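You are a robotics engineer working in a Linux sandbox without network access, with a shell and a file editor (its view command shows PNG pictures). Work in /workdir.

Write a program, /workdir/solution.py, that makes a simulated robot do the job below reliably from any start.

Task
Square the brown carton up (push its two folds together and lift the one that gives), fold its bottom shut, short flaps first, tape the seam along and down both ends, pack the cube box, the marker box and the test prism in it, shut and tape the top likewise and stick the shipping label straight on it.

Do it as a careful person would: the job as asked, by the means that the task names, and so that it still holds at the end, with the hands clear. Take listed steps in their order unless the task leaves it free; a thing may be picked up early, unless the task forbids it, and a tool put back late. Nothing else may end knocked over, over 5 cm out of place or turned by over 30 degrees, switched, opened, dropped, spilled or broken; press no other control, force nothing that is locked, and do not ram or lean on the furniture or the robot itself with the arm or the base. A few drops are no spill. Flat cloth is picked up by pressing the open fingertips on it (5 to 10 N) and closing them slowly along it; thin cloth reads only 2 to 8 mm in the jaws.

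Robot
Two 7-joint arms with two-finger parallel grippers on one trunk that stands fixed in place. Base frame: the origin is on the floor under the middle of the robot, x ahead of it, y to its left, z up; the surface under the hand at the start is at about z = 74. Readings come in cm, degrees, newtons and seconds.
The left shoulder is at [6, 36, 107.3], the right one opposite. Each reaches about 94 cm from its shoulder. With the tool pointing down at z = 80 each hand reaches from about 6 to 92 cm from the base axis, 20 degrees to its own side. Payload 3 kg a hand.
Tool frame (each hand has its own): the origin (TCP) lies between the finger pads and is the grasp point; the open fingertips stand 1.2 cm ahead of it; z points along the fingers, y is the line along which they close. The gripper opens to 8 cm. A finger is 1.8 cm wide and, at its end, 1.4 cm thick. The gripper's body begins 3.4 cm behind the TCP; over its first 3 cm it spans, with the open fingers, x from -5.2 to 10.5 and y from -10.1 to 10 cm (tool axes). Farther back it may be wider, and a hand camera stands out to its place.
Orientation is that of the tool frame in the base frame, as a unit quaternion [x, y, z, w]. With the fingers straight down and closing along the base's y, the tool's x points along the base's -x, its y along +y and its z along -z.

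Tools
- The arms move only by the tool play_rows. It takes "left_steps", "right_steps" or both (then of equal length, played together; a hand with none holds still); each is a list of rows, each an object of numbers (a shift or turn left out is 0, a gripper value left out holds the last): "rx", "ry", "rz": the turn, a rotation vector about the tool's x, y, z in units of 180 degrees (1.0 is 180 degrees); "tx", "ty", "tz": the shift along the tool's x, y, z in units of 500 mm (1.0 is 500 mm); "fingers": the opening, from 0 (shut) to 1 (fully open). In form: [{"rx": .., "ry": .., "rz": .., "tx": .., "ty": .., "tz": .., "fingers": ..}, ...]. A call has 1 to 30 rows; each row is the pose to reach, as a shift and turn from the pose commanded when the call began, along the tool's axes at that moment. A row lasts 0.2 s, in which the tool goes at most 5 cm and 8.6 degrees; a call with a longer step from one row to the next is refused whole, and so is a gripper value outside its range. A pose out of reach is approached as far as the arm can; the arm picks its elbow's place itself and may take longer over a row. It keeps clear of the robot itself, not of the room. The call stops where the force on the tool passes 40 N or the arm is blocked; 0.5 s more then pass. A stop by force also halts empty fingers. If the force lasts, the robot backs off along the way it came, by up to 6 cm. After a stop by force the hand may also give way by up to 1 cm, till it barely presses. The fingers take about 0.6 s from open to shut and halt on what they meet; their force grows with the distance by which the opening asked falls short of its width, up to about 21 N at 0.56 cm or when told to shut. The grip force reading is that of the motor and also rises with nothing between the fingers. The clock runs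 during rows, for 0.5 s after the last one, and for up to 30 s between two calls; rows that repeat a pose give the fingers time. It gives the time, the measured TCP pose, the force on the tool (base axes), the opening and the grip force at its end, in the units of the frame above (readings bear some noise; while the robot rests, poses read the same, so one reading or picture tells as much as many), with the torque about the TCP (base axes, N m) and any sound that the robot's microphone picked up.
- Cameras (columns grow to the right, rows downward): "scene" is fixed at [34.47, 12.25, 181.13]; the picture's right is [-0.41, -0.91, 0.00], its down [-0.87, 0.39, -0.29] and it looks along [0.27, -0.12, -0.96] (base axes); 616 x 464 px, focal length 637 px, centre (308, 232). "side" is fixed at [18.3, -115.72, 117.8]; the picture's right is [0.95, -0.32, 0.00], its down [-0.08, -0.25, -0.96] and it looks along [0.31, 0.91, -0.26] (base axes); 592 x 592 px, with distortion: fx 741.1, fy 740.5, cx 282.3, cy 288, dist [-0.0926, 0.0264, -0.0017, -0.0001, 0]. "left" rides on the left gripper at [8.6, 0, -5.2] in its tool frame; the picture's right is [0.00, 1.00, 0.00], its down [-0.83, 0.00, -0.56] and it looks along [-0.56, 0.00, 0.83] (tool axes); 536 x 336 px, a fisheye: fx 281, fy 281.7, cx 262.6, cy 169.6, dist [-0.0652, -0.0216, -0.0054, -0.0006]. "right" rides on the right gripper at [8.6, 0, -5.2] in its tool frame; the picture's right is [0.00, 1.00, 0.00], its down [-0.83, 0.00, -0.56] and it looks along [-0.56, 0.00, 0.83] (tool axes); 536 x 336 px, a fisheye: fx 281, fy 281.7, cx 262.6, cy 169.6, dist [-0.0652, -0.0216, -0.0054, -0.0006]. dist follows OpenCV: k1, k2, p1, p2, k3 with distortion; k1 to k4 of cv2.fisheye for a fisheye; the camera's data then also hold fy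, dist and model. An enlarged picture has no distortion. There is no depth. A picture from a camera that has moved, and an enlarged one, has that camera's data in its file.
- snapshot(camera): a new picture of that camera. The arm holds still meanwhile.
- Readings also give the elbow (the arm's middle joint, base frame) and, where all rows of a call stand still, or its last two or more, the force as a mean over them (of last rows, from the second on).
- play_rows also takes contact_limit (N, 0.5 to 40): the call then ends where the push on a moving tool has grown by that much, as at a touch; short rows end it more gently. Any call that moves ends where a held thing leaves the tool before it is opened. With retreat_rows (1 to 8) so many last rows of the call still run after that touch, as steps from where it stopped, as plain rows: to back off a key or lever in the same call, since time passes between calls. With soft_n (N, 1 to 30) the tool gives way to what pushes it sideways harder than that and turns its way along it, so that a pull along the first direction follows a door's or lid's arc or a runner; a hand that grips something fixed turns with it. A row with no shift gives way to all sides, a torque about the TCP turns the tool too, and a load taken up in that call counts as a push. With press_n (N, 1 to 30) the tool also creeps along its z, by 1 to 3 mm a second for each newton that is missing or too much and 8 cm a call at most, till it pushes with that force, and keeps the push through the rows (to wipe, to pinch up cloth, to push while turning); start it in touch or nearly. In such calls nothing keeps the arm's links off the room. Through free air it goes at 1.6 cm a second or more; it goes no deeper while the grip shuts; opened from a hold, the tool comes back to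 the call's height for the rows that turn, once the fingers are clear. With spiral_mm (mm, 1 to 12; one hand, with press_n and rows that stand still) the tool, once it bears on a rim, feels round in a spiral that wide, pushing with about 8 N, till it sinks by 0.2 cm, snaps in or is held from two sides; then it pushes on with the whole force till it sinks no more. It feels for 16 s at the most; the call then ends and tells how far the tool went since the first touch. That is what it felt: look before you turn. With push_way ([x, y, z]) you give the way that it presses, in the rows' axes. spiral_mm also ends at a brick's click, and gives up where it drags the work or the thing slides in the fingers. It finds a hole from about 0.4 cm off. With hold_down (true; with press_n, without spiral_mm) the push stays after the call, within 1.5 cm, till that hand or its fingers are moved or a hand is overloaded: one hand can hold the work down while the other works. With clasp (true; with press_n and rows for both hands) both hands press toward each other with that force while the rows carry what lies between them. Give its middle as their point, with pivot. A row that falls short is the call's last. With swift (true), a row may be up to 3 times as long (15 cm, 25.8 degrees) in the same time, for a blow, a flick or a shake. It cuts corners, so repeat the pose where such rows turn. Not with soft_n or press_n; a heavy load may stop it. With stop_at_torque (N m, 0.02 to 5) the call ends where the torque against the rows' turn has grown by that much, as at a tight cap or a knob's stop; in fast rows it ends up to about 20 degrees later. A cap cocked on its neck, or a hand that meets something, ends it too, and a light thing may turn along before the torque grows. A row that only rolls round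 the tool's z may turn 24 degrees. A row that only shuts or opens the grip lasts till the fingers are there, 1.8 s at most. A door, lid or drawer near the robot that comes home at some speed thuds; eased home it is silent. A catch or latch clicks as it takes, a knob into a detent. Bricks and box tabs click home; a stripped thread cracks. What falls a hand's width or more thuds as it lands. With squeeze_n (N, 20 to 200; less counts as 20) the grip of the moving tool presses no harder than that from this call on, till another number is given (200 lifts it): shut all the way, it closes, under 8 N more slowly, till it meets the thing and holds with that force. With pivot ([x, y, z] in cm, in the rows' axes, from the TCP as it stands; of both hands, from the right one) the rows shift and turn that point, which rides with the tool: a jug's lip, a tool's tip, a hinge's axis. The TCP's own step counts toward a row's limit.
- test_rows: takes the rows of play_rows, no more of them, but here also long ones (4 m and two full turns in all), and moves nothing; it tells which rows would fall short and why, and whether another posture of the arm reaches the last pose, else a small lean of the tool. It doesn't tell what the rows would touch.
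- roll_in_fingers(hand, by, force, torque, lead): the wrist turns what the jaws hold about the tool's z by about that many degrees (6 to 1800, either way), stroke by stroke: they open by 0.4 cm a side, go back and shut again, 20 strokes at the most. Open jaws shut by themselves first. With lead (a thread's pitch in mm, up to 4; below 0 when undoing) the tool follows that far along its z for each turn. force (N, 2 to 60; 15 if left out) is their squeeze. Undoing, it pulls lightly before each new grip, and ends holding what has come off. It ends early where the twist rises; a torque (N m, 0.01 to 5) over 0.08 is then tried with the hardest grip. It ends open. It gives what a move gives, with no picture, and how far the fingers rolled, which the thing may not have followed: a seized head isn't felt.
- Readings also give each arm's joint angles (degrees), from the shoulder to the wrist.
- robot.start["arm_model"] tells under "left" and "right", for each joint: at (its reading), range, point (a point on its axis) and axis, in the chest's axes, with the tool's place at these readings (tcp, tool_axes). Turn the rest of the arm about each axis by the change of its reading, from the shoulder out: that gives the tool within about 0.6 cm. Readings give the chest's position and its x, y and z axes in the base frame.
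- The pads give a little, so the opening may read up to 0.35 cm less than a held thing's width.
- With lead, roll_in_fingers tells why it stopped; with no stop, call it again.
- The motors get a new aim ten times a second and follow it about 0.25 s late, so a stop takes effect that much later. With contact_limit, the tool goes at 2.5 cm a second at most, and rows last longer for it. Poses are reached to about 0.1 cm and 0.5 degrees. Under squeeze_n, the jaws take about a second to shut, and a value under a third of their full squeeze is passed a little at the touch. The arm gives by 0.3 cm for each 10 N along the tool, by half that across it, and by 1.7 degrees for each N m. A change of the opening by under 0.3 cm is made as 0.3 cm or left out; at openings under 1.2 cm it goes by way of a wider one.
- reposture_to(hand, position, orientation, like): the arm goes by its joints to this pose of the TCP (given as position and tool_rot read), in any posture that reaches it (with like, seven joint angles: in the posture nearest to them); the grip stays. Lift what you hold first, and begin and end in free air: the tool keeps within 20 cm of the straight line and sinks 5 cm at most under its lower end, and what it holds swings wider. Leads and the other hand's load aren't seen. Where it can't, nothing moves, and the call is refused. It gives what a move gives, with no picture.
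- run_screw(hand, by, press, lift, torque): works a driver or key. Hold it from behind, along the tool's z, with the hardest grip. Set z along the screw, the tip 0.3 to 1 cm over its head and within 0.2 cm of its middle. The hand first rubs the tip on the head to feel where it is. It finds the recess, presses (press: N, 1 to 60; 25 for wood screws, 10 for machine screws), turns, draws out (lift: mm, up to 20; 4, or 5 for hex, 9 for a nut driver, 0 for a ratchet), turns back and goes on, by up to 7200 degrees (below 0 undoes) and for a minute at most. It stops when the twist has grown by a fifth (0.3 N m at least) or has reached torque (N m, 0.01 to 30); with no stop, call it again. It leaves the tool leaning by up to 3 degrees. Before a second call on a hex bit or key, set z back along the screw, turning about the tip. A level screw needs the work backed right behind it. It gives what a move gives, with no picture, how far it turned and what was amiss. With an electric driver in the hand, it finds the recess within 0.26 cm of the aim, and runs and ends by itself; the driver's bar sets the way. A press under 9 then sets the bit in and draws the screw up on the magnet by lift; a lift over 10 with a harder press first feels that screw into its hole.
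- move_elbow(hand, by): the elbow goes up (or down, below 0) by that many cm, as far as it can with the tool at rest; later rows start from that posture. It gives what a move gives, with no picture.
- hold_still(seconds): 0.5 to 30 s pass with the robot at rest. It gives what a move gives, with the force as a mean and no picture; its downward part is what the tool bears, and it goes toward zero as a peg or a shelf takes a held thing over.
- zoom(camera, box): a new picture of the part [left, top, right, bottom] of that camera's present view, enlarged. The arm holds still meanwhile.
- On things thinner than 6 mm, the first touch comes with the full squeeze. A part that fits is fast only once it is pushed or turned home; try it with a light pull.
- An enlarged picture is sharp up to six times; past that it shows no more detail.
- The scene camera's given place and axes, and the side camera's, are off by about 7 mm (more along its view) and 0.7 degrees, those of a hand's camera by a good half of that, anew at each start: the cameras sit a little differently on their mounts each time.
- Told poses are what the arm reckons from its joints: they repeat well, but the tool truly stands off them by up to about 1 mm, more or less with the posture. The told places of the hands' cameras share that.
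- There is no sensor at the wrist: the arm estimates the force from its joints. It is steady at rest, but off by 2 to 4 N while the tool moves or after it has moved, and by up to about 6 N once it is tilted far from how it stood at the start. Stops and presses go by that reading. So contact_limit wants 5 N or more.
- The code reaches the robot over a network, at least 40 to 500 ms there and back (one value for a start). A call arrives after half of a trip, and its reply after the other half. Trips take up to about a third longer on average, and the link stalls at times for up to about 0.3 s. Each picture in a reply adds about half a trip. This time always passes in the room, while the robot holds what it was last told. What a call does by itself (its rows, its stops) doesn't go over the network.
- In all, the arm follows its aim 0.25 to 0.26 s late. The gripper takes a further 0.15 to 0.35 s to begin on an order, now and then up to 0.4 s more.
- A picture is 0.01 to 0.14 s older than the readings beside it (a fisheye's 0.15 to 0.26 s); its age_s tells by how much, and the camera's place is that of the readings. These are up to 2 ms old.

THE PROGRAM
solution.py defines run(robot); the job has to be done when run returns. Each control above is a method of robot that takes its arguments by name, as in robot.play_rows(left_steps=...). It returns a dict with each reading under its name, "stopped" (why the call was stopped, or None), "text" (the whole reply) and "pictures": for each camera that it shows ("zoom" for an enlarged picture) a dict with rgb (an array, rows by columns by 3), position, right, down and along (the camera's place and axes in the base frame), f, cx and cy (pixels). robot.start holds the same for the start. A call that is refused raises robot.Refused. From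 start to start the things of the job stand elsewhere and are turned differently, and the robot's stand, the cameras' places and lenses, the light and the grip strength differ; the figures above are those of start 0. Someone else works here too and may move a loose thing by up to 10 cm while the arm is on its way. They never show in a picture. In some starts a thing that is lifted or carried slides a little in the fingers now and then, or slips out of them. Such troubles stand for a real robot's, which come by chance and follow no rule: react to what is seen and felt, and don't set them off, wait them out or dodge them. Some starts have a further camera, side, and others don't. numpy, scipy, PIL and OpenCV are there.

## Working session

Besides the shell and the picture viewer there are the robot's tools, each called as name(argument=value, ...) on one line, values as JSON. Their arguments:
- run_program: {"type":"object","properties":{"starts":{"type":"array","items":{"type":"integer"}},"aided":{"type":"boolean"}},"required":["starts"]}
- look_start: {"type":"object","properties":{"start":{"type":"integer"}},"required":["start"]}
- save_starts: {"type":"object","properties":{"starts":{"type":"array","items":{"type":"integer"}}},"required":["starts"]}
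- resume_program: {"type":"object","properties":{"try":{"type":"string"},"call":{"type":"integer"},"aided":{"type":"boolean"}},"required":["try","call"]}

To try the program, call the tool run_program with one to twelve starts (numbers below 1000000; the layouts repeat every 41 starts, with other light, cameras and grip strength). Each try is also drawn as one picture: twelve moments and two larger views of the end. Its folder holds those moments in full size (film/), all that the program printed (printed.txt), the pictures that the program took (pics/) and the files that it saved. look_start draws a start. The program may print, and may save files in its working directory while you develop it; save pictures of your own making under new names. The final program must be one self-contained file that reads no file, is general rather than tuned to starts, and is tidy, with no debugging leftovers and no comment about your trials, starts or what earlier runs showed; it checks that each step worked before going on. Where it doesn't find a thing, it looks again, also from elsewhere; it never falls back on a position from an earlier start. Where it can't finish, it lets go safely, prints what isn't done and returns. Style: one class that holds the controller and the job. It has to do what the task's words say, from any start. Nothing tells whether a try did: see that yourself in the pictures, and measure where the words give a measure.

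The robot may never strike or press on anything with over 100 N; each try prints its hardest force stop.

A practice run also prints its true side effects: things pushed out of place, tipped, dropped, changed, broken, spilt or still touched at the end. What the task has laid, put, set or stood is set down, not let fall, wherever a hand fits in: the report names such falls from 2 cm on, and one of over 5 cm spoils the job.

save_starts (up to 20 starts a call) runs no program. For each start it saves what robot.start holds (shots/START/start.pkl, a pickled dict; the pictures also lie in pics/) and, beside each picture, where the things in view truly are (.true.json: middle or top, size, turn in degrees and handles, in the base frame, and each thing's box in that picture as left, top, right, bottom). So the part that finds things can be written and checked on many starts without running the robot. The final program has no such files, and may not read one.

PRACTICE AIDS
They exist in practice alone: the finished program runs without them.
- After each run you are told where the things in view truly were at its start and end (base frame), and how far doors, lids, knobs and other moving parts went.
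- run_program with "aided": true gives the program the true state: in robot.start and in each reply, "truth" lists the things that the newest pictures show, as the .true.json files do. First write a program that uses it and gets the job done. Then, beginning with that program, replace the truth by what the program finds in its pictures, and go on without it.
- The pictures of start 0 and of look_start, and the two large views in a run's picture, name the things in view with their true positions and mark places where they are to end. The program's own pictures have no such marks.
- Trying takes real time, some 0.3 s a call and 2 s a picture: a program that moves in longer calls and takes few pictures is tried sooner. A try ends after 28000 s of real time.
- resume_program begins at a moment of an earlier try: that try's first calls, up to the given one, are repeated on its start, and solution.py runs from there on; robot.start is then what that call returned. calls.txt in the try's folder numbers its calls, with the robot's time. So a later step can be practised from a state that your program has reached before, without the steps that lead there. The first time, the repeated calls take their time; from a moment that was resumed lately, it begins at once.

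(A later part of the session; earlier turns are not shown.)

```bash
cd /workdir; cat src/c_robot.py
```

```text
def other(hand):
    return HANDS[hand == "left"]


class CartonJob:
    """The controller of both arms, and the job."""

    def __init__(self, robot):
        self.robot, self.now = robot, robot.start
        origin, axes = np.array(self.now["chest position"]), np.array(self.now["chest axes"])
        self.arm = {hand: arm_model(self.now["arm_model"][hand], origin, axes) for hand in HANDS}
        self.aim = {hand: self.pose(hand) for hand in HANDS}
        self.camera = {hand: self.camera_of(hand, self.now["pictures"][hand]) for hand in HANDS}
        self.columns = [block(arm.point[0] - 15 * Z, np.eye(3), (16, 16, 44)) for arm in self.arm.values()]
        self.columns.append(block(origin - 20 * X, np.eye(3), (12, 12, 200)))
        self.things = {}
        self.near_edge, self.right_end, self.left_end = 20.0, -90.0, 70.0
        self.gun = self.gun_home = self.carton = self.label = self.leaflet = self.station = self.lying_place = None
        self.items = {}
        self.held = dict.fromkeys(HANDS)
        self.lower = OPEN

    # ------------------------------------------------------------ readings and plain moves

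    def call(self, control, **arguments):
        reply = getattr(self.robot, control)(**arguments)
        if "left_position" in reply:
            self.now = reply
        return reply

    def pose(self, hand):
        return vec(*self.now[hand + "_position"]), Rotation.from_quat(self.now[hand + "_tool_rot"]).as_matrix()

    def joints(self, hand):
        return vec(*self.now[hand + "_joint angles"])

    def force(self, hand):
        return vec(*self.now.get(hand + "_mean force", self.now[hand + "_force"]))

    def opening(self, hand):
        return self.now[hand + "_grip_width"]

    def wait(self, seconds):
        self.call("hold_still", seconds=seconds)

    def try_move(self, step=3.5, swing=7.5, rest=2, options=None, **paths):
        """Take the hands through poses, each with an opening or not; gives the reason if they stopped."""
        count = max(len(path) for path in paths.values())
        paths = {hand: [self.aim[hand], *path] + [path[-1]] * (count - len(path)) for hand, path in paths.items()}
        rows = {hand: path[1:] + path[-1:] * rest for hand, path in in_steps(paths, step, swing).items()}
        while any(rows.values()):
            size = min(next((i for i, row in enumerate(path[:30]) if angle_between(self.aim[hand][1], row[1]) > 160),
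                            min(len(path), 30)) for hand, path in rows.items())
            steps = {hand + "_steps": [self.row(hand, *row) for row in path[:size]] for hand, path in rows.items()}
            reply = self.call("play_rows", **steps, **(options or {}))
            for hand, path in rows.items():
                self.aim[hand], rows[hand] = path[size - 1][:2], path[size:]
            trouble = reply["stopped"] or ("a pose is out of reach" if "out of reach" in reply["text"] else None)
            if trouble:
                self.aim.update({hand: self.pose(hand) for hand in rows})
                return trouble
        return None

    def move(self, **arguments):
        trouble = self.try_move(**arguments)
        if trouble:
            raise Stopped(f"a move was stopped ({trouble})")

    def attempt(self, action, *arguments, **named):
        """Do an action; if it is stopped, take the hands clear. Tells whether it ran to its end."""
        try:
            action(*arguments, **named)
        except Stopped:
            self.back_off()
            return False
        return True

    def back_off(self):
        """Draw the empty hands back along their fingers, and up."""
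        paths = {}
        for hand in HANDS:
            position, axes = self.aim[hand]
            if self.held[hand] is None and position[2] < TABLE + 30:
                if self.opening(hand) < 2:
                    self.try_move(**{hand: [(position, axes, 2.5)]})
                back = position - 3 * axes[:, 2]
                paths[hand] = [(back, axes), (back + Z * max(TABLE + 30 - back[2], 0), axes)]
        if paths:
            self.try_move(step=1.5, **paths)

    def row(self, hand, position, axes, opening=None):
        start, start_axes = self.aim[hand]
        shift = start_axes.T @ (position - start) / 50
        twist = Rotation.from_matrix(start_axes.T @ axes).as_rotvec() / np.pi
        row = dict(zip(("tx", "ty", "tz", "rx", "ry", "rz"), map(float, (*shift, *twist))))
        return row if opening is None else {**row, "fingers": float(opening) / 8}

    def grip(self, **openings):
        self.move(**{hand: [(*self.aim[hand], opening)] for hand, opening in openings.items()})

    def withdraw(self, step=2.5, **shifts):
        self.move(step=step, rest=0, **{hand: [shifted(self.aim[hand], by)] for hand, by in shifts.items()})

    # ------------------------------------------------------------ choosing postures and getting there

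    def boxes(self, *without):
        return [box for name, boxes in self.things.items() if name not in without for box in boxes]

    def room_gap(self, hand, q, count=None, past_other=False):
        """Least gap to the room of the first `count` spheres of the arm, for each posture."""
        arm = self.arm[hand]
        balls, radius = arm_balls(arm, q)[..., :count, :], arm.radius[:count]
        gap = np.minimum(self.left_end + 8 - balls[..., 1], balls[..., 2] - TABLE)
        for box in self.boxes():
            gap = np.minimum(gap, distance_to(balls, box))
        for i, column in enumerate(self.columns):
            first = 7 if i == HANDS.index(hand) else 0
            gap[..., first:] = np.minimum(gap[..., first:], distance_to(balls[..., first:, :], column))
        gap = np.minimum((gap - radius).min(-1), (arm.limits[3, 1] - 8 - q[..., 3]) / 2)
        if count is None:
            gap = np.minimum(gap, 2 + ball_gap(balls[..., 16:, :], radius[16:], balls[..., :8, :], radius[:8]).min((-1, -2)))
        if past_other:
            second = self.arm[other(hand)]
            fixed = arm_balls(second, self.joints(other(hand)))
            gap = np.minimum(gap, ball_gap(balls, radius, fixed, second.radius).min((-1, -2)) - 1.5)
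        return gap

    def ways(self, hand, poses, start=None):
        """The best joint traces along the poses, and their costs."""
        arm, now = self.arm[hand], self.joints(hand)
        q = postures(arm, poses[0], now) if start is None else start[None]
        if not len(q):
            return np.tile(now, (len(poses), 1, 1)), vec(1e4)
        trace, short = follow(arm, q, poses)
        margin = np.minimum(trace - arm.limits[:, 0], arm.limits[:, 1] - trace).min((0, 2))
        speed = np.abs(np.diff(trace, axis=0, prepend=trace[:1])).max((0, 2))
        gap = self.room_gap(hand, trace, LINK_BALLS).min(0)
        cost = (np.maximum(4 - gap, 0) ** 2 + np.maximum(4 - margin / 5, 0) ** 2 + np.maximum(speed / 5 - 3, 0) ** 2
                + 100 * np.maximum(short - 0.3, 0) + np.abs(q - now) @ (1, 1, 1, 0.5, 0.6, 0.5, 0.3) / 150)
        best = np.argsort(cost)[:14]
        return trace[:, best], cost[best]

    def plan(self, keep=(), **paths):
        """The cost of the best postures from which the hands can follow the paths, and those postures.

        Hands named in `keep` begin in the posture that they have.
        """
        count = max(len(path) for path in paths.values())
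        poses = in_steps({hand: list(path) + [path[-1]] * (count - len(path)) for hand, path in paths.items()}, 4.5, 9)
        found = {hand: self.ways(hand, path, self.joints(hand) if hand in keep else None) for hand, path in poses.items()}
        if len(found) == 1:
            (hand, (trace, cost)), = found.items()
            return cost[0], {hand: trace[:, 0]}
        (left, left_cost), (right, right_cost) = found["left"], found["right"]
        some = np.linspace(0, len(left) - 1, min(len(left), 40)).astype(int)
        gap = ball_gap(arm_balls(self.arm["left"], left[some])[:, :, None], self.arm["left"].radius,
                       arm_balls(self.arm["right"], right[some])[:, None], self.arm["right"].radius)
        gap[..., LINK_BALLS:, LINK_BALLS:] = 99
        cost = left_cost[:, None] + right_cost + np.maximum(5 - gap.min((0, 3, 4)), 0) ** 2
        i, j = np.unravel_index(cost.argmin(), cost.shape)
        return cost[i, j], {"left": left[:, i], "right": right[:, j]}

    def prepare(self, *choices, keep=()):
        """Bring the hands to the start of the best of these sets of paths; gives its number."""
        plans = [self.plan(keep, **paths) for paths in choices]
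        best = int(np.argmin([cost for cost, _ in plans]))
        cost, traces = plans[best]
        if cost > 60:
            raise RuntimeError("the arms have no posture for the next move")
        goals = {hand: trace[0] for hand, trace in traces.items() if hand not in keep}
        if len(traces) == 1:
            (hand, trace), = traces.items()
            if self.room_gap(hand, trace, past_other=True).min() < min(3, self.room_gap(hand, trace).min()):
                self.retire(other(hand))
        self.travel(**goals)
        for hand in goals:
            self.aim[hand] = self.pose(hand)
        return best

    def route(self, hand, goal, seed=0):
        """Postures by way of which the arm gets to the goal clear of everything, or None."""
        arm, start, random = self.arm[hand], self.joints(hand), np.random.default_rng(seed)
        ends = self.room_gap(hand, np.array([start, goal]), past_other=True)
        if ends[1] < min(0.5, self.room_gap(hand, goal[None])[0]):
            return None
        knots = np.linspace(start, goal, 4)[None]
        for scatter in (0, 25, 15, 40, 15, 8)[seed > 0:]:
            knots = np.repeat(knots, 100 if scatter else 1, 0)
            knots[1:, 1:3] += scatter * (random.normal(size=(len(knots) - 1, 2, 7)) * 0.6
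                                         + random.normal(size=(len(knots) - 1, 1, 7)) * 0.8) * vec(1, 0.7, 1, 0.7, 1, 1, 1)
            knots[:, 1:3] = np.clip(knots[:, 1:3], arm.limits[:, 0] + 5, arm.limits[:, 1] - 5)
            q = np.concatenate([np.linspace(knots[:, i], knots[:, i + 1], 9, axis=1) for i in range(3)], 1)
            way = np.cumsum(np.abs(np.diff(q, axis=1, prepend=q[:, :1])).max(2), 1)
            wanted = np.minimum(3.5, np.minimum(ends[0] + way / 20, ends[1] + (way[:, -1:] - way) / 20))
            lack = np.maximum(wanted - self.room_gap(hand, q, past_other=True), 0).max(1)
            lack[0] += seed > 0 and scatter == 25
            best = np.argmin(lack * 100 + way[:, -1])
            knots = knots[best:best + 1]
            if lack[best] < 0.5:
                return knots[0] if scatter else knots[0, ::3]
        return knots[0] if lack[best] < 2 else None

    def travel(self, **goals):
        """Bring the arms into these postures, one after the other."""
        goals, retired = dict(goals), False
        while goals:
            for hand, goal in goals.items():
                if self.go_round(hand, goal):
                    del goals[hand]
                    break
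            else:
                if retired:
                    raise RuntimeError("an arm finds no clear way")
                self.retire(other(next(iter(goals))))
                retired = True

    def go_round(self, hand, goal):
        """Take the arm to the posture by a clear route, if it has one that the robot accepts."""
        for seed in range(5):
            knots = self.route(hand, goal, seed)
            if knots is None:
                return False
            try:
                for a, b in zip(knots, knots[1:]):
                    self.swing(hand, a, b)
            except self.robot.Refused:
                continue
            return True
        return False

    def swing(self, hand, a, b):
        """Go by the joints from posture a to b, in legs that keep near a straight line."""
        arm = self.arm[hand]
        points = [tool_pose(arm, q)[0] for q in (a, (a + b) / 2, b)]
        bow = np.linalg.norm(points[1] - (points[0] + points[2]) / 2)
        if bow > 6 or points[1][2] < min(points[0][2], points[2][2]) - 2 or np.abs(b - a)[:6].max() > 80:
            self.swing(hand, a, (a + b) / 2)
            self.swing(hand, (a + b) / 2, b)
        elif np.abs(b - self.joints(hand)).max() > 0.7:
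            position, axes = tool_pose(arm, b)
            reply = self.call("reposture_to", hand=hand, position=position.tolist(), like=b.tolist(),
                              orientation=Rotation.from_matrix(axes).as_quat().tolist())
            self.aim[hand] = self.pose(hand)
            if reply["stopped"]:
                raise Stopped(f"an arm was stopped on its way ({reply['stopped']})")

    def lookout(self, hand, target):
        """A pose, out of the other hand's way, whose camera looks at the target."""
        side = unit(vec(-16, 26 if hand == "left" else -26, 0))
        return vec(*target[:2], TABLE + 41) + side * 27, frame(leaning(side, 8), x=side)

    def lookout_posture(self, hand, target):
        arm = self.arm[hand]
        q = postures(arm, self.lookout(hand, target), arm.zero)
        cost = np.abs(q - arm.zero) @ (1, 1, 1, 0.5, 1, 0.5, 0.3) + 20 * np.maximum(4 - self.room_gap(hand, q), 0) ** 2
        return q[cost.argmin()]

    def retire(self, hand):
        if not self.go_round(hand, self.lookout_posture(hand, self.station.at)):
            raise RuntimeError(f"the {hand} arm finds no way back")

    def carry(self, hand, name=None, balls=()):
        """Note what the hand holds, with spheres (place in the tool frame, radius) that cover it."""
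        arm = self.arm[hand]
        self.held[hand] = name
        for i, (at, radius) in enumerate((list(balls) + HAND_BALLS[-8:])[:8]):
            arm.ball[i - 8], arm.radius[i - 8] = arm.tcp + arm.tool @ at, radius
        self.things.pop(name, None)
```

```bash
cd /workdir; cat src/b_vision.py
```

```text
# ---------------------------------------------------------------- pictures

def project(view, points):
    """Pixels of points in a view, which is a pinhole or a fisheye picture."""
    x, y, z = np.moveaxis((points - view.position) @ view.axes, -1, 0)
    if view.dist is None:
        scale = 1 / np.maximum(z, 0.5)
    else:
        off = np.hypot(x, y) + 1e-9
        theta = np.minimum(np.arctan2(off, z), 1.4)
        scale = theta * np.polyval([*view.dist[::-1], 1], theta ** 2) / off
    return np.stack([x * scale, y * scale], -1) * view.focal + view.centre


def on_level(view, pixels, z):
    """Points at height z that these pixels of a pinhole view show."""
    flat = (np.asarray(pixels, float) - view.centre) / view.focal
    rays = np.concatenate([flat, np.ones_like(flat[..., :1])], -1) @ view.axes.T
    return view.position + rays * (z - view.position[2]) / rays[..., 2:]


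def sample(image, pixels, outside=0.0):
    pixels = pixels.astype(np.float32)
    return cv2.remap(image, pixels[..., 0], pixels[..., 1], cv2.INTER_LINEAR, borderValue=outside)


def tones(rgb, table):
    """Redness, blueness and lightness of each pixel, as logarithms against the table's colour."""
    level = np.log((cv2.GaussianBlur(rgb.astype(np.float32), (0, 0), 0.8) + 4) / (table + 4).astype(np.float32))
    return level[..., 0] - level[..., 1], level[..., 2] - level[..., 1], level[..., 1]


COLOURS = {
    "brown": lambda r, b, light: (r - b > 0.15) & (r < 0.55) & (b > -0.9) & (b < -0.06),
    "red": lambda r, b, light: (r > 0.4) & (b > -0.2) & (light > -2),
    "yellow": lambda r, b, light: (b < -0.65) & (r < 0.38) & (light > -1),
    "blue": lambda r, b, light: (b - r > 0.38) & (light > -2),
    "dark": lambda r, b, light: (light < -0.7) & (b - r > 0.02) & (b - r < 0.5),
    "white": lambda r, b, light: (b - r > 0.055) & (b - r < 0.3) & (light > -0.7),
    "pale": lambda r, b, light: (b - r > 0.035) & (light > -0.7),
}


def colour_mask(view, *names):
    return np.any([COLOURS[name](*view.tones) for name in names], axis=0).astype(np.uint8)


def blobs(mask, least):
    """The pixels of each patch of at least that size, largest first."""
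    _, labels, stats, _ = cv2.connectedComponentsWithStats(mask)
    order = 1 + np.argsort(-stats[1:, cv2.CC_STAT_AREA])
    return [np.argwhere(labels == i)[:, ::-1] for i in order if stats[i, cv2.CC_STAT_AREA] >= least]


def draw(view, hulls):
    """The share of each pixel that the convex polygons cover."""
    height, width = view.hidden.shape
    image = np.zeros((2 * height, 2 * width), np.uint8)
    for hull in hulls:
        cv2.fillConvexPoly(image, np.int32(np.clip(hull * 2 + 0.5, -9000, 9000) * 16), 255, shift=4)
    return cv2.resize(image, (width, height), interpolation=cv2.INTER_AREA).astype(np.float32) / 255


def outline(view, solids):
    """The picture of a union of convex solids, and points on its rim: two vertices, a share, a normal."""
    pixels = project(view, np.vstack(solids))
    hulls, first = [], 0
    for solid in solids:
        own = np.float32(pixels[first:first + len(solid)])
        hulls.append(first + cv2.convexHull(own, returnPoints=False)[:, 0])
        first += len(solid)
    drawn = draw(view, [pixels[hull] for hull in hulls])
    a, b = np.concatenate(hulls), np.concatenate([np.roll(hull, -1) for hull in hulls])
    counts = np.minimum(np.linalg.norm(pixels[b] - pixels[a], axis=1) / 3 + 0.5, 300).astype(int)
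    share = np.concatenate([(np.arange(n) + 0.5) / max(n, 1) for n in counts])[:, None]
    a, b = np.repeat(a, counts), np.repeat(b, counts)
    edge = pixels[b] - pixels[a]
    normal = edge[:, ::-1] * (1, -1) / np.linalg.norm(edge, axis=1, keepdims=True)
    at = pixels[a] + edge * share
    keep = np.zeros(len(at), bool)
    if len(at):
        keep = (sample(drawn, (at + 2 * normal)[None])[0] < 0.3) & (sample(view.hidden, at[None], 1.0)[0] < 0.5)
    return drawn, at[keep], a[keep], b[keep], share[keep], normal[keep]


def fit(views, masks, model, start, spread, reaches=(3, 3, 3, 2, 2, 1.2, 1.2, 0.7, 0.7, 0.5, 0.5)):
    """Fit a model's outline to masks; gives its values and the share of the rim that then agrees.

    model(values, view) gives convex solids; `spread` is how far each value may be from `start`.
    """
    start, spread = np.asarray(start, float), np.asarray(spread, float)
    values, agree = start.copy(), 0.0
    for reach in reaches:
        rows, misses = [], []
        for view, mask in zip(views, masks):
            solids = model(values, view)
            drawn, at, a, b, share, normal = outline(view, solids)
            if len(at) < 8:
                continue
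            points = np.vstack(solids)
            scale = view.focal[0] / np.mean((points - view.position) @ view.axes[:, 2])
            offsets = np.linspace(-reach, reach, 21) * scale
            lines = at[:, None] + normal[:, None] * offsets[:, None]
            misses.append(sample((mask - drawn) * (1 - view.hidden), lines).mean(1) * 2 * reach)
            pixels, slopes = project(view, points), []
            for nudge in np.eye(len(values)) * 0.02:
                moved = (project(view, np.vstack(model(values + nudge, view))) - pixels) / 0.02 / scale
                slopes.append(((moved[a] * (1 - share) + moved[b] * share) * normal).sum(1))
            rows.append(np.transpose(slopes))
        if not rows:
            return start, 0.0
        rows, misses = np.vstack(rows), np.concatenate(misses)
        weight = 1 / (1 + (misses / (0.3 * reach if reach < 1 else reach)) ** 2) ** 2 / reach ** 2
        values += np.linalg.solve((rows.T * weight) @ rows + np.diag(spread ** -2),
                                  (rows.T * weight) @ misses + (start - values) / spread ** 2)
        agree = np.mean(np.abs(misses) < 0.6 * reach)
    return values, agree


def resampled(view, axes, focal, centre, size):
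    """The view as a pinhole camera at the same place would see it."""
    new = SimpleNamespace(**{**vars(view), "axes": axes, "focal": vec(focal, focal), "centre": centre, "dist": None})
    flat = (np.stack(np.meshgrid(np.arange(size[0]), np.arange(size[1])), -1) - centre) / focal
    pixels = project(view, view.position + 50 * (flat @ axes[:, :2].T + axes[:, 2]))
    new.rgb, new.tones = sample(view.rgb, pixels), [sample(tone, pixels) for tone in view.tones]
    new.hidden = sample(view.hidden, pixels, 1.0)
    return new


def close_up(view, point, radius, size=220):
    """A square view of the ball of that radius round the point."""
    way = point - view.position
    focal = size / 2 * np.linalg.norm(way) / radius
    return resampled(view, frame(way, x=view.axes[:, 0]), focal, vec(size, size) / 2, (size, size))


def overhead(view):
    """A view straight down in which a pixel shows the same spot of the table for every camera."""
    centre = (view.position[:2] - (15, -90))[::-1] * 3
    return resampled(view, np.column_stack([-Y, -X, -Z]), 3 * (view.position[2] - TABLE), (480, 330) - centre, (480, 330))


# ---------------------------------------------------------------- shapes, as lists of convex solids

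def cuboid(low, high):
    return corners(block(np.add(low, high) / 2, np.eye(3), np.subtract(high, low)))


def disc(x, y, radius, *heights):
    return np.array([(x + radius * cos(a), y + radius * sin(a), z) for a in range(0, 360, 15) for z in heights])


def standing_at(solids, x, y, yaw):
    axes = turn(Z, yaw)
    return [solid @ axes.T + (x, y, TABLE) for solid in solids]


OPEN, SHUT = (0, 0, 0, 0), (90, 90, 90, 90)


def carton_shape(opening, lower, upper):
    """Walls and flaps about the carton's middle: x along it, y across, z toward the upper flaps.

    Walls count from the one at -y, anticlockwise; a flap's angle is 90 when it is folded shut.
    """
    slant = WIDTH * vec(cos(opening), sin(opening), 0) / 2
    ends = [i * LENGTH / 2 * X + j * slant for i, j in ((-1, -1), (1, -1), (1, 1), (-1, 1))]
    solids = []
    for i in range(4):
        a, b = ends[i], ends[(i + 1) % 4]
        along = (b - a) / (LENGTH, WIDTH)[i % 2]
        out, half, width = vec(along[1], -along[0], 0), WALL / 2 - CARD * (i % 2), (FLAP, SHORT_FLAP)[i % 2]
        solids.append(np.array([p + out * d + Z * z for p in (a, b) for d in (0, CARD) for z in (-half, half)]))
        for sign, angle in ((-1, lower[i]), (1, upper[i])):
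            way, face = sign * Z * cos(angle) - out * sin(angle), out * cos(angle) + sign * Z * sin(angle)
            solids.append(np.array([p + sign * half * Z + way * r + face * d for p in (a + 0.3 * along, b - 0.3 * along)
                                    for r in (0, width) for d in (0, CARD)]))
    return solids


def lying_shape(opening, far=OPEN):
    """The carton on its long wall, about the middle of that wall on the table."""
    lift = vec(WIDTH / 2 * cos(opening), 0, WIDTH / 2 * sin(opening) + CARD)
    return [solid[:, [0, 2, 1]] + lift for solid in carton_shape(opening, OPEN, far)]


def upright_shape(opening, lower, upper):
    """The carton on its lower flaps, about the spot of the table under its middle."""
    return [solid + Z * (hinge_height(lower) - WALL / 2) for solid in carton_shape(opening, lower, upper)]


def hinge_height(lower):
    """Height of the upper long flaps' folds above the table."""
    return WALL + (CARD if lower == SHUT else FLAP + 0.1)


# Each item: length, width, height, colours, shape.
ITEMS = {
    "marker box": (9.0, 4.6, 3.4, ("blue",), [cuboid((-4.5, -2.3, 0), (4.5, 2.3, 3.4))]),
    "test prism": (10.0, 4.2, 3.6, ("yellow",),
                   [np.array([(x, 2.1 * cos(a), 1.8 + 2.1 * sin(a)) for x in (-5, 5) for a in range(0, 360, 60)])]),
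    "cube box": (8.2, 5.4, 3.0, ("white",), [cuboid((-4.1, -2.7, 0), (4.1, 2.7, 3.0))]),
}

# The tape gun's frame has its origin in the handle's middle, x toward the nose and z along the roller.
GUN_LEVEL = 2.9
GUN_RED = [cuboid((-6.3, -1, GUN_LEVEL - 1.35), (6.3, 1, GUN_LEVEL + 1.35)), disc(12.3, 2.8, 3.4, 2 * GUN_LEVEL)]
ROLLER, ROLLER_RADIUS = vec(23.4, -3.45, 0), 1.3
GUN_GRIP = vec(5, 0, 0.3), frame(leaning(-X, 24), x=X)


def gun_boxes(gun):
    """The lying gun as obstacles: handle, roll and nose."""
    parts = (((0, 0, 2.3), 0, (13, 2.4, 4.6)), ((12.6, 2.7, 2.9), 0, (10, 10, 5.8)), ((12.6, 2.7, 2.9), 45, (10, 10, 5.8)),
             ((20.7, -1.8, 2.9), -25, (9, 3.6, 5.8)))
    return [block(gun.at + gun.axes @ at, gun.axes @ turn(Z, yaw), size) for at, yaw, size in parts]


def gun_balls(grip):
    """Spheres, in the tool frame, that cover the gun when the tool has this pose in the gun's frame."""
    parts = ((-5, 0, 1.9), (-1, 0, 1.9), (10.2, 2.7, 3.3), (12.6, 5.1, 3.3), (15, 2.7, 3.3), (12.6, 0.3, 3.3), (19, -1.5, 3.1), (22.5, -2.7, 3.2))
    return [((vec(x, y, 0) - grip[0]) @ grip[1], radius) for x, y, radius in parts]


# The label lies on its feeder with its free end toward +x; the leaflet leans back toward +x.
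LABEL_LENGTH, LABEL_WIDTH, FEEDER_HEIGHT = 11.4, 7.6, 7.5
LABEL_SHAPE = [cuboid((-LABEL_LENGTH / 2, -LABEL_WIDTH / 2, FEEDER_HEIGHT), (LABEL_LENGTH / 2, LABEL_WIDTH / 2, FEEDER_HEIGHT))]
LEAFLET = block((7.65, 0, 13.25), turn(Y, 30), (0.4, 42, 30.6))
```

```bash
cd /workdir; cat src/d_look.py
```

```text
    # ------------------------------------------------------------ seeing

    @staticmethod
    def view_of(picture):
        dist = vec(*picture["dist"]) if picture.get("model") == "fisheye" else None
        return SimpleNamespace(position=vec(*picture["position"]), rgb=np.ascontiguousarray(picture["rgb"]), dist=dist,
                               axes=np.column_stack([unit(picture[key]) for key in ("right", "down", "along")]),
                               focal=vec(picture["f"], picture.get("fy", picture["f"])),
                               centre=vec(picture["cx"], picture["cy"]))

    def camera_of(self, hand, picture):
        """A hand's camera in its tool frame, with the table's colour and the error of its mount, both still unknown."""
        view, (position, axes) = self.view_of(picture), self.pose(hand)
        view.position, view.axes = axes.T @ (view.position - position), axes.T @ view.axes
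        view.table, view.error = None, np.zeros(6)
        return view

    @staticmethod
    def corrected(view, error):
        """The view of a camera that sits off its told place by a shift (cm) and a turn (degrees) in the tool frame."""
        twist = Rotation.from_rotvec(np.radians(view.tool @ error[3:])).as_matrix()
        return SimpleNamespace(**{**vars(view), "position": view.position + view.tool @ error[:3], "axes": twist @ view.axes})

    def picture(self, hand, point=None, radius=None):
        """A view from a hand's camera: all of it, or the ball of that radius round the point, enlarged."""
        camera, (position, axes) = self.camera[hand], self.pose(hand)
        box = None
        if point is not None:
            local = axes.T @ (point - position)
            size = vec(*camera.rgb.shape[1::-1])
            half = size / size[1] * camera.focal[0] * np.arctan(radius / np.linalg.norm(local - camera.position))
            middle = np.clip(project(camera, local), half, size - half)
            box = [int(v) for v in (*(middle - half), *(middle + half))] if half[1] < 0.35 * size[1] else None
        if box:
            picture = self.call("zoom", camera=hand, box=box)["pictures"]["zoom"]
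        else:
            picture = self.call("snapshot", camera=hand)["pictures"][hand]
        return self.develop(hand, picture)

    def develop(self, hand, picture):
        """Add the tones to a picture, and the part of it that the robot hides."""
        camera, view = self.camera[hand], self.view_of(picture)
        position, view.tool = self.pose(hand)
        view.hand = hand
        view = self.corrected(view, camera.error)
        hidden = np.zeros(view.rgb.shape[:2], np.uint8)
        if view.dist is not None:
            hidden[:] = 1
            cv2.circle(hidden, np.int32(view.centre).tolist(), int(0.9 * view.focal[0]), 0, -1)
        inner = self.opening(hand) / 2 - 0.2
        for side in (1, -1):
            for low, high in (((-1.2, inner, -1.5), (1.2, inner + 2.2, 1.5)), ((-1.6, inner + 0.6, -3.6), (1.6, inner + 3.6, -0.5)),
                              ((-3, 0, -6), (3, 10.3, -3.2))):
                pixels = project(view, position + cuboid(low, high) * (1, side, 1) @ view.tool.T)
                cv2.fillConvexPoly(hidden, cv2.convexHull(np.int32(np.clip(pixels, -5000, 5000))), 1)
        second = self.arm[other(hand)]
        for ball, radius in zip(arm_balls(second, self.joints(other(hand))), second.radius):
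            if unit(ball - view.position) @ view.axes[:, 2] > 0.3:
                rim = disc(0, 0, radius + 1, 0) @ frame(ball - view.position, x=view.axes[:, 0]).T + ball
                cv2.fillConvexPoly(hidden, np.int32(np.clip(project(view, rim), -5000, 5000)), 1)
        view.hidden = hidden.astype(np.float32)
        if camera.table is None:
            camera.table = self.table_colour(view)
        view.tones = tones(view.rgb, camera.table)
        return view

    @staticmethod
    def table_colour(view):
        """The commonest bright colour on the middle of the table."""
        spots = np.array([[(x, y, TABLE) for x in np.arange(55, 72, 0.5)] for y in np.arange(-60, 42, 0.5)])
        pixels = project(view, spots)
        colours = sample(cv2.blur(view.rgb, (3, 3)), pixels)[sample(view.hidden, pixels, 1.0) < 0.5].astype(float) + 1
        colours = colours[colours[:, 1] > np.median(colours[:, 1])]
        warmth = np.log(colours[:, 0] / colours[:, 2])
        counts, edges = np.histogram(warmth, np.arange(-0.5, 1, 0.02))
        return np.median(colours[np.abs(warmth - edges[counts.argmax()] - 0.01) < 0.04], axis=0)

    @staticmethod
    def filled_mask(view, *colours):
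        """A colour mask with print and other holes filled."""
        mask = cv2.morphologyEx(colour_mask(view, *colours), cv2.MORPH_OPEN, np.ones((3, 3), np.uint8))
        contours = cv2.findContours(mask, cv2.RETR_EXTERNAL, cv2.CHAIN_APPROX_SIMPLE)[0]
        return cv2.drawContours(mask, contours, -1, 1, -1)

    def search(self, views, name, shape, colours, area, yaws, near=None):
        """Find a rigid thing on the table by its colours; gives its place, or None."""
        points = np.vstack(shape)
        middle = (points.min(0) + points.max(0)) / 2
        radius = np.linalg.norm(points - middle, axis=1).max()
        seeds = []
        for view in views:
            top = self.without_others(overhead(view), name)
            mask = self.filled_mask(top, *colours) * (top.hidden < 0.5)
            for blob in blobs(cv2.morphologyEx(mask, cv2.MORPH_CLOSE, np.ones((7, 7), np.uint8)), 9 * area * 0.35)[:6]:
                spot = on_level(top, blob.mean(0), TABLE + middle[2])
                if len(blob) < 9 * area * 5 and self.on_table(spot) and (near is None or np.linalg.norm((spot - near)[:2]) < 20):
                    seeds += [spot] * all(np.linalg.norm(spot - seed) > 0.4 * radius for seed in seeds)
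        best, best_score = None, 0.0
        for seed in seeds:
            parts = [self.without_others(close_up(view, seed, radius * 1.3 + 3, 150), name) for view in views]
            parts = sorted(parts, key=lambda part: part.hidden.mean() + np.linalg.norm(part.position - seed) / 100)[:3]
            masks = [self.filled_mask(part, *colours) for part in parts]

            def model(values, _=None):
                return standing_at(shape, *values)

            def score(values):
                drawn = [outline(part, model(values))[0] * (1 - part.hidden) for part in parts]
                return sum((d * mask).sum() for d, mask in zip(drawn, masks)) / (sum(d.sum() for d in drawn) + 50)

            starts = sorted(([*(seed - turn(Z, yaw) @ middle)[:2], yaw] for yaw in yaws), key=score)
            for start in starts[-2:]:
                values, agree = fit(parts, masks, model, start, (10, 10, 40), np.minimum(radius / 3, (6, 6, 3, 3, 2, 1.2, 0.7, 0.7)))
                if agree * score(values) > best_score and self.on_table(values):
                    best, best_score = values, agree * score(values)
        return place(*best, score=best_score) if best_score > 0.25 else None

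    def on_table(self, spots):
        x, y = spots[..., 0], spots[..., 1]
        return (x > self.near_edge) & (x < self.near_edge + 66) & (y > self.right_end + 1) & (y < self.left_end - 1)

    def without_others(self, view, name):
        """The view with the fixtures hidden that could be taken for the named thing."""
        alike = {"cube box": ("leaflet", "feeder"), "label": ("leaflet",), "carton": ("tape gun",), "test prism": ("tape gun",)}
        hulls = [cv2.convexHull(np.float32(project(view, corners(box))))[:, 0]
                 for thing in alike.get(name, ()) for box in self.things.get(thing, ())]
        return SimpleNamespace(**{**vars(view), "hidden": np.maximum(view.hidden, draw(view, hulls))})

    def find_table(self, views):
        """The table's near edge and its two ends: the lines beyond which little has the table's colour."""
        tops = [overhead(view) for view in views]
        seen = sum(1 - top.hidden for top in tops)
        off = sum((cv2.blur(top.tones[1] - top.tones[0], (3, 3)) > 0.028) * (1 - top.hidden) for top in tops)
        xs = on_level(tops[0], [(0, row) for row in range(len(seen))], TABLE)[:, 0]
        ys = on_level(tops[0], [(column, 0) for column in range(seen.shape[1])], TABLE)[:, 1]

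        def first_off(part, axis, candidates, values):
            share = ((off * part).sum(axis) + 1) / ((seen * part).sum(axis) + 1)
            return values[candidates & (share > 0.6)]

        self.near_edge = first_off(np.abs(ys + 10) < 50, 1, xs < 60, xs).max(initial=18)
        strip = (np.abs(xs - self.near_edge - 24) < 22)[:, None]
        self.left_end = first_off(strip, 0, ys > 40, ys).min(initial=60)
        self.right_end = first_off(strip, 0, ys < -60, ys).max(initial=-85)

    def find_leaflet(self, views):
        """The leaflet, by its lower part, which stands out against the table."""
        tops = [overhead(view) for view in views]
        masks, feet = [], []
        for top in tops:
            spots = on_level(top, np.stack(np.meshgrid(*map(np.arange, top.hidden.shape[::-1])), -1), TABLE)
            pale = colour_mask(top, "pale") * self.on_table(spots) * (top.hidden < 0.5)
            masks.append(cv2.morphologyEx(pale, cv2.MORPH_OPEN, np.ones((3, 3), np.uint8)))
            feet += [spots[blob[:, 1], blob[:, 0]] for blob in blobs(masks[-1], 2500)[:1]]
            covered = cv2.dilate(colour_mask(top, "brown", "dark", "red"), np.ones((5, 5), np.uint8))
            top.hidden = np.maximum(top.hidden, np.float32(covered | ~self.on_table(spots)))
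        if not feet:
            return None
        feet = np.vstack(feet)
        front = np.percentile(feet[:, 0], 2)
        start = (front, np.median(feet[feet[:, 0] < front + 8, 1]), 0)
        values, _ = fit(tops, masks, lambda values, _: standing_at([corners(LEAFLET)], *values), start, (10, 10, 20),
                        (8, 8, 5, 5, 3, 3, 1.5, 1.5, 0.9, 0.9))
        return place(*values)

    def find_label(self, views):
        """The label on its feeder; its x points to the free end."""
        feeder = self.search(views, "label", [cuboid((-6, -5.9, 0), (6, 5.9, FEEDER_HEIGHT))], ("dark", "white"), 150,
                             range(0, 90, 15))
        label = feeder and self.search(views, "label", LABEL_SHAPE, ("white",), 90, range(0, 180, 15), feeder.at)
        if label and (label.at - feeder.at) @ label.u < 0:
            label = place(*label.at[:2], label.yaw + 180)
        return label

    def find_item(self, views, name):
        length, width, _, colours, shape = ITEMS[name]
        return self.search(views, name, shape, colours, length * width, range(0, 180, 15))

    def find_gun(self, views):
        near = None
        for view in views:
            top = overhead(view)
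            red = cv2.morphologyEx(colour_mask(top, "red") * (top.hidden < 0.5), cv2.MORPH_CLOSE, np.ones((3, 3), np.uint8))
            parts = blobs(red, 120)[:2]
            if len(parts) == 2:
                handle, hub = sorted(parts, key=lambda part: np.divide(*np.linalg.eigvalsh(np.cov(part.T))))
                handle, hub = on_level(top, handle.mean(0), TABLE + GUN_LEVEL), on_level(top, hub.mean(0), TABLE + 2 * GUN_LEVEL)
                parts = [close_up(each, (handle + hub) / 2, 16) for each in views]
                values, agree = fit(parts, [colour_mask(part, "red") for part in parts],
                                    lambda values, _: standing_at(GUN_RED, *values),
                                    (*handle[:2], heading(hub - handle) - 12), (5, 5, 20), (2, 2, 1.2, 1.2, 0.7, 0.7, 0.5))
                if agree > (near.score if near else 0.4):
                    near = place(*values, score=agree)
        return near

    def find_flat_carton(self, views):
        """The flat carton, about the middle of its lower long wall; its x points to the fold that lifts."""
        flat = self.search(views, "carton", lying_shape(2), ("brown",), 1000, range(-180, 0, 10))
        if flat is None:
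            return None
        dark = []
        for along in (5, 11):
            slit = flat.at + Z + np.array([[flat.u * (along + d) + flat.v * v for d in np.linspace(-1, 1, 11)]
                                           for v in (-11, -9, -7, 7, 9, 11)])
            dark.append(sum(np.ptp(sample(view.tones[2], project(view, slit)), axis=1).sum()
                            * (sample(view.hidden, project(view, slit), 1.0).max() < 0.5) for view in views))
        return flat if dark[0] > dark[1] else place(*(flat.at + 16 * flat.u)[:2], flat.yaw + 180)

    def note_leaflet(self, leaflet):
        self.leaflet = leaflet
        self.things["leaflet"] = [block(leaflet.at + leaflet.axes @ (LEAFLET[0] + 3 * LEAFLET[1][:, 0]), leaflet.axes @ LEAFLET[1],
                                        (6, 42, 30.6))]

    def note_label(self, label):
        self.label = label
        self.things["feeder"] = [block(label.at - 2.6 * label.u + 3.75 * Z, label.axes, (12.4, 12.4, 7.5)),
                                 block(label.at + FEEDER_HEIGHT * Z, label.axes, (LABEL_LENGTH + 1, LABEL_WIDTH + 1, 0.6))]

    def note_item(self, name, item):
        self.items[name] = item
        self.things[name] = [block(item.at + Z * ITEMS[name][2] / 2, item.axes, ITEMS[name][:3])]

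    def note_gun(self, gun):
        self.gun = gun
        self.things["tape gun"] = gun_boxes(gun)

    def note_carton(self, carton, solids):
        self.carton = carton = SimpleNamespace(**{**vars(carton), "shape": solids})
        points = np.vstack(solids)
        low, high = points.min(0), points.max(0)
        self.things["carton"] = [block(carton.at + carton.axes @ (low + high) / 2, carton.axes, high - low)]

    def lookout_views(self, target, radius=None, hands=HANDS):
        self.travel(**{hand: self.lookout_posture(hand, self.station.at) for hand in hands})
        self.wait(0.5)
        return [self.picture(hand, *((target, radius) if radius else ())) for hand in hands]

    def calibrate(self, views, flat):
        """Find how each camera sits off its told place, from views of the flat carton at several turns of the hand."""
        parts = [self.without_others(close_up(view, flat.at + 8 * flat.u, 28, 360), "carton") for view in views]

        def model(values, view):
            true = self.corrected(view, values[4:10] if view.hand == "left" else values[10:])
            return [(solid - true.position) @ true.axes @ view.axes.T + view.position
                    for solid in standing_at(lying_shape(values[3]), *values[:3])]

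        spread = [3, 3, 5, 1] + [0.5, 0.5, 0.5, 0.5, 0.5, 0.5] * 2
        values, agree = fit(parts, [colour_mask(part, "brown") for part in parts], model,
                            [*flat.at[:2], flat.yaw, 2] + [0] * 12, spread, (1.5, 1.5, 0.9, 0.9, 0.6, 0.6, 0.5))
        if agree < 0.7:
            return False
        self.camera["left"].error, self.camera["right"].error = values[4:10], values[10:]
        return True

    def fit_carton(self, views, shape, extras, spread, wide):
        """Fit a shape with further values, from each of these first guesses at them; near its last place, or anywhere."""
        guess, middle = self.carton, np.vstack(shape(extras[0])).mean(0)
        seeds = [(*guess.at[:2], guess.yaw)]
        for view in views if wide else ():
            top = self.without_others(overhead(view), "carton")
            for blob in blobs(colour_mask(top, "brown") * (top.hidden < 0.5), 2500)[:1]:
                spot = on_level(top, blob.mean(0), TABLE + middle[2])
                seeds += [(*(spot - turn(Z, guess.yaw + by) @ middle)[:2], guess.yaw + by) for by in (-40, -20, 0, 20, 40)]

        def fitted(start, size):
            centre = vec(*start[:2], TABLE) + turn(Z, start[2]) @ middle
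            parts = [self.without_others(close_up(view, centre, 27, size), "carton") for view in views]
            return fit(parts, [colour_mask(part, "brown") for part in parts],
                       lambda values, _: standing_at(shape(values[3:]), *values[:3]), start, [8, 8, 25, *spread])

        start = [*seeds[0], *extras[0]]
        if wide:
            start = max((fitted([*seed, *extra], 150) for seed in seeds for extra in extras), key=lambda found: found[1])[0]
        values, agree = fitted(start, 400)
        return place(*values[:3], opening=values[3], flaps=values[4:], score=agree) if agree > 0.75 else None

    def look_at_carton(self, shape, extras, spread):
        """Find the carton from both lookouts and note it."""
        middle = self.carton.at + self.carton.axes @ np.vstack(shape(extras[0])).mean(0)
        for radius in (21, None):
            carton = self.fit_carton(self.lookout_views(middle, radius), shape, extras, spread, wide=radius is None)
            if carton:
                self.note_carton(carton, shape([carton.opening, *carton.flaps]))
                return carton
        raise Unseen("the carton is not as it should be")

    def look_at_lying(self, *openings, far=OPEN):
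        return self.look_at_carton(lambda values: lying_shape(values[0], far), [[angle] for angle in openings], [30])

    def look_at_upright(self, lower, *uppers):
        return self.look_at_carton(lambda values: upright_shape(values[0], lower, values[1:]),
                                   [[90, *upper] for upper in uppers], [8] + [10] * 4)

    @staticmethod
    def seen(look, *arguments, **named):
        try:
            return look(*arguments, **named)
        except Unseen:
            return None

    def survey(self):
        """Find the table and all that lies on it."""
        views = []
        for x, left_y, right_y, lean in ((39, 20, -30, 10), (53, 26, -20, 0)):
            axes = frame(leaning(X, lean), x=-X)
            self.move(rest=4, left=[(vec(x, left_y, 116), axes)], right=[(vec(x, right_y, 116), axes)])
            views += [self.picture(hand) for hand in HANDS]
        self.find_table(views)
        self.station = place(max(55, self.near_edge + 15), -10, -50)
        leaflet = self.find_leaflet(views)
        if leaflet:
            self.note_leaflet(leaflet)
        views += self.lookout_views(self.station.at)
        gun = self.find_gun(views)
        if gun:
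            self.note_gun(gun)
        flat = self.find_flat_carton(views)
        if flat and self.calibrate(views, flat):
            views = [self.corrected(view, self.camera[view.hand].error) for view in views]
        gun, flat, label = self.find_gun(views), self.find_flat_carton(views), self.find_label(views)
        if not (gun and flat and label):
            raise RuntimeError("the carton, the tape gun or the label is not to be seen")
        self.note_gun(gun)
        self.note_carton(flat, lying_shape(2))
        self.note_label(label)
        for name in ITEMS:
            item = self.find_item(views, name)
            if item:
                self.note_item(name, item)
```

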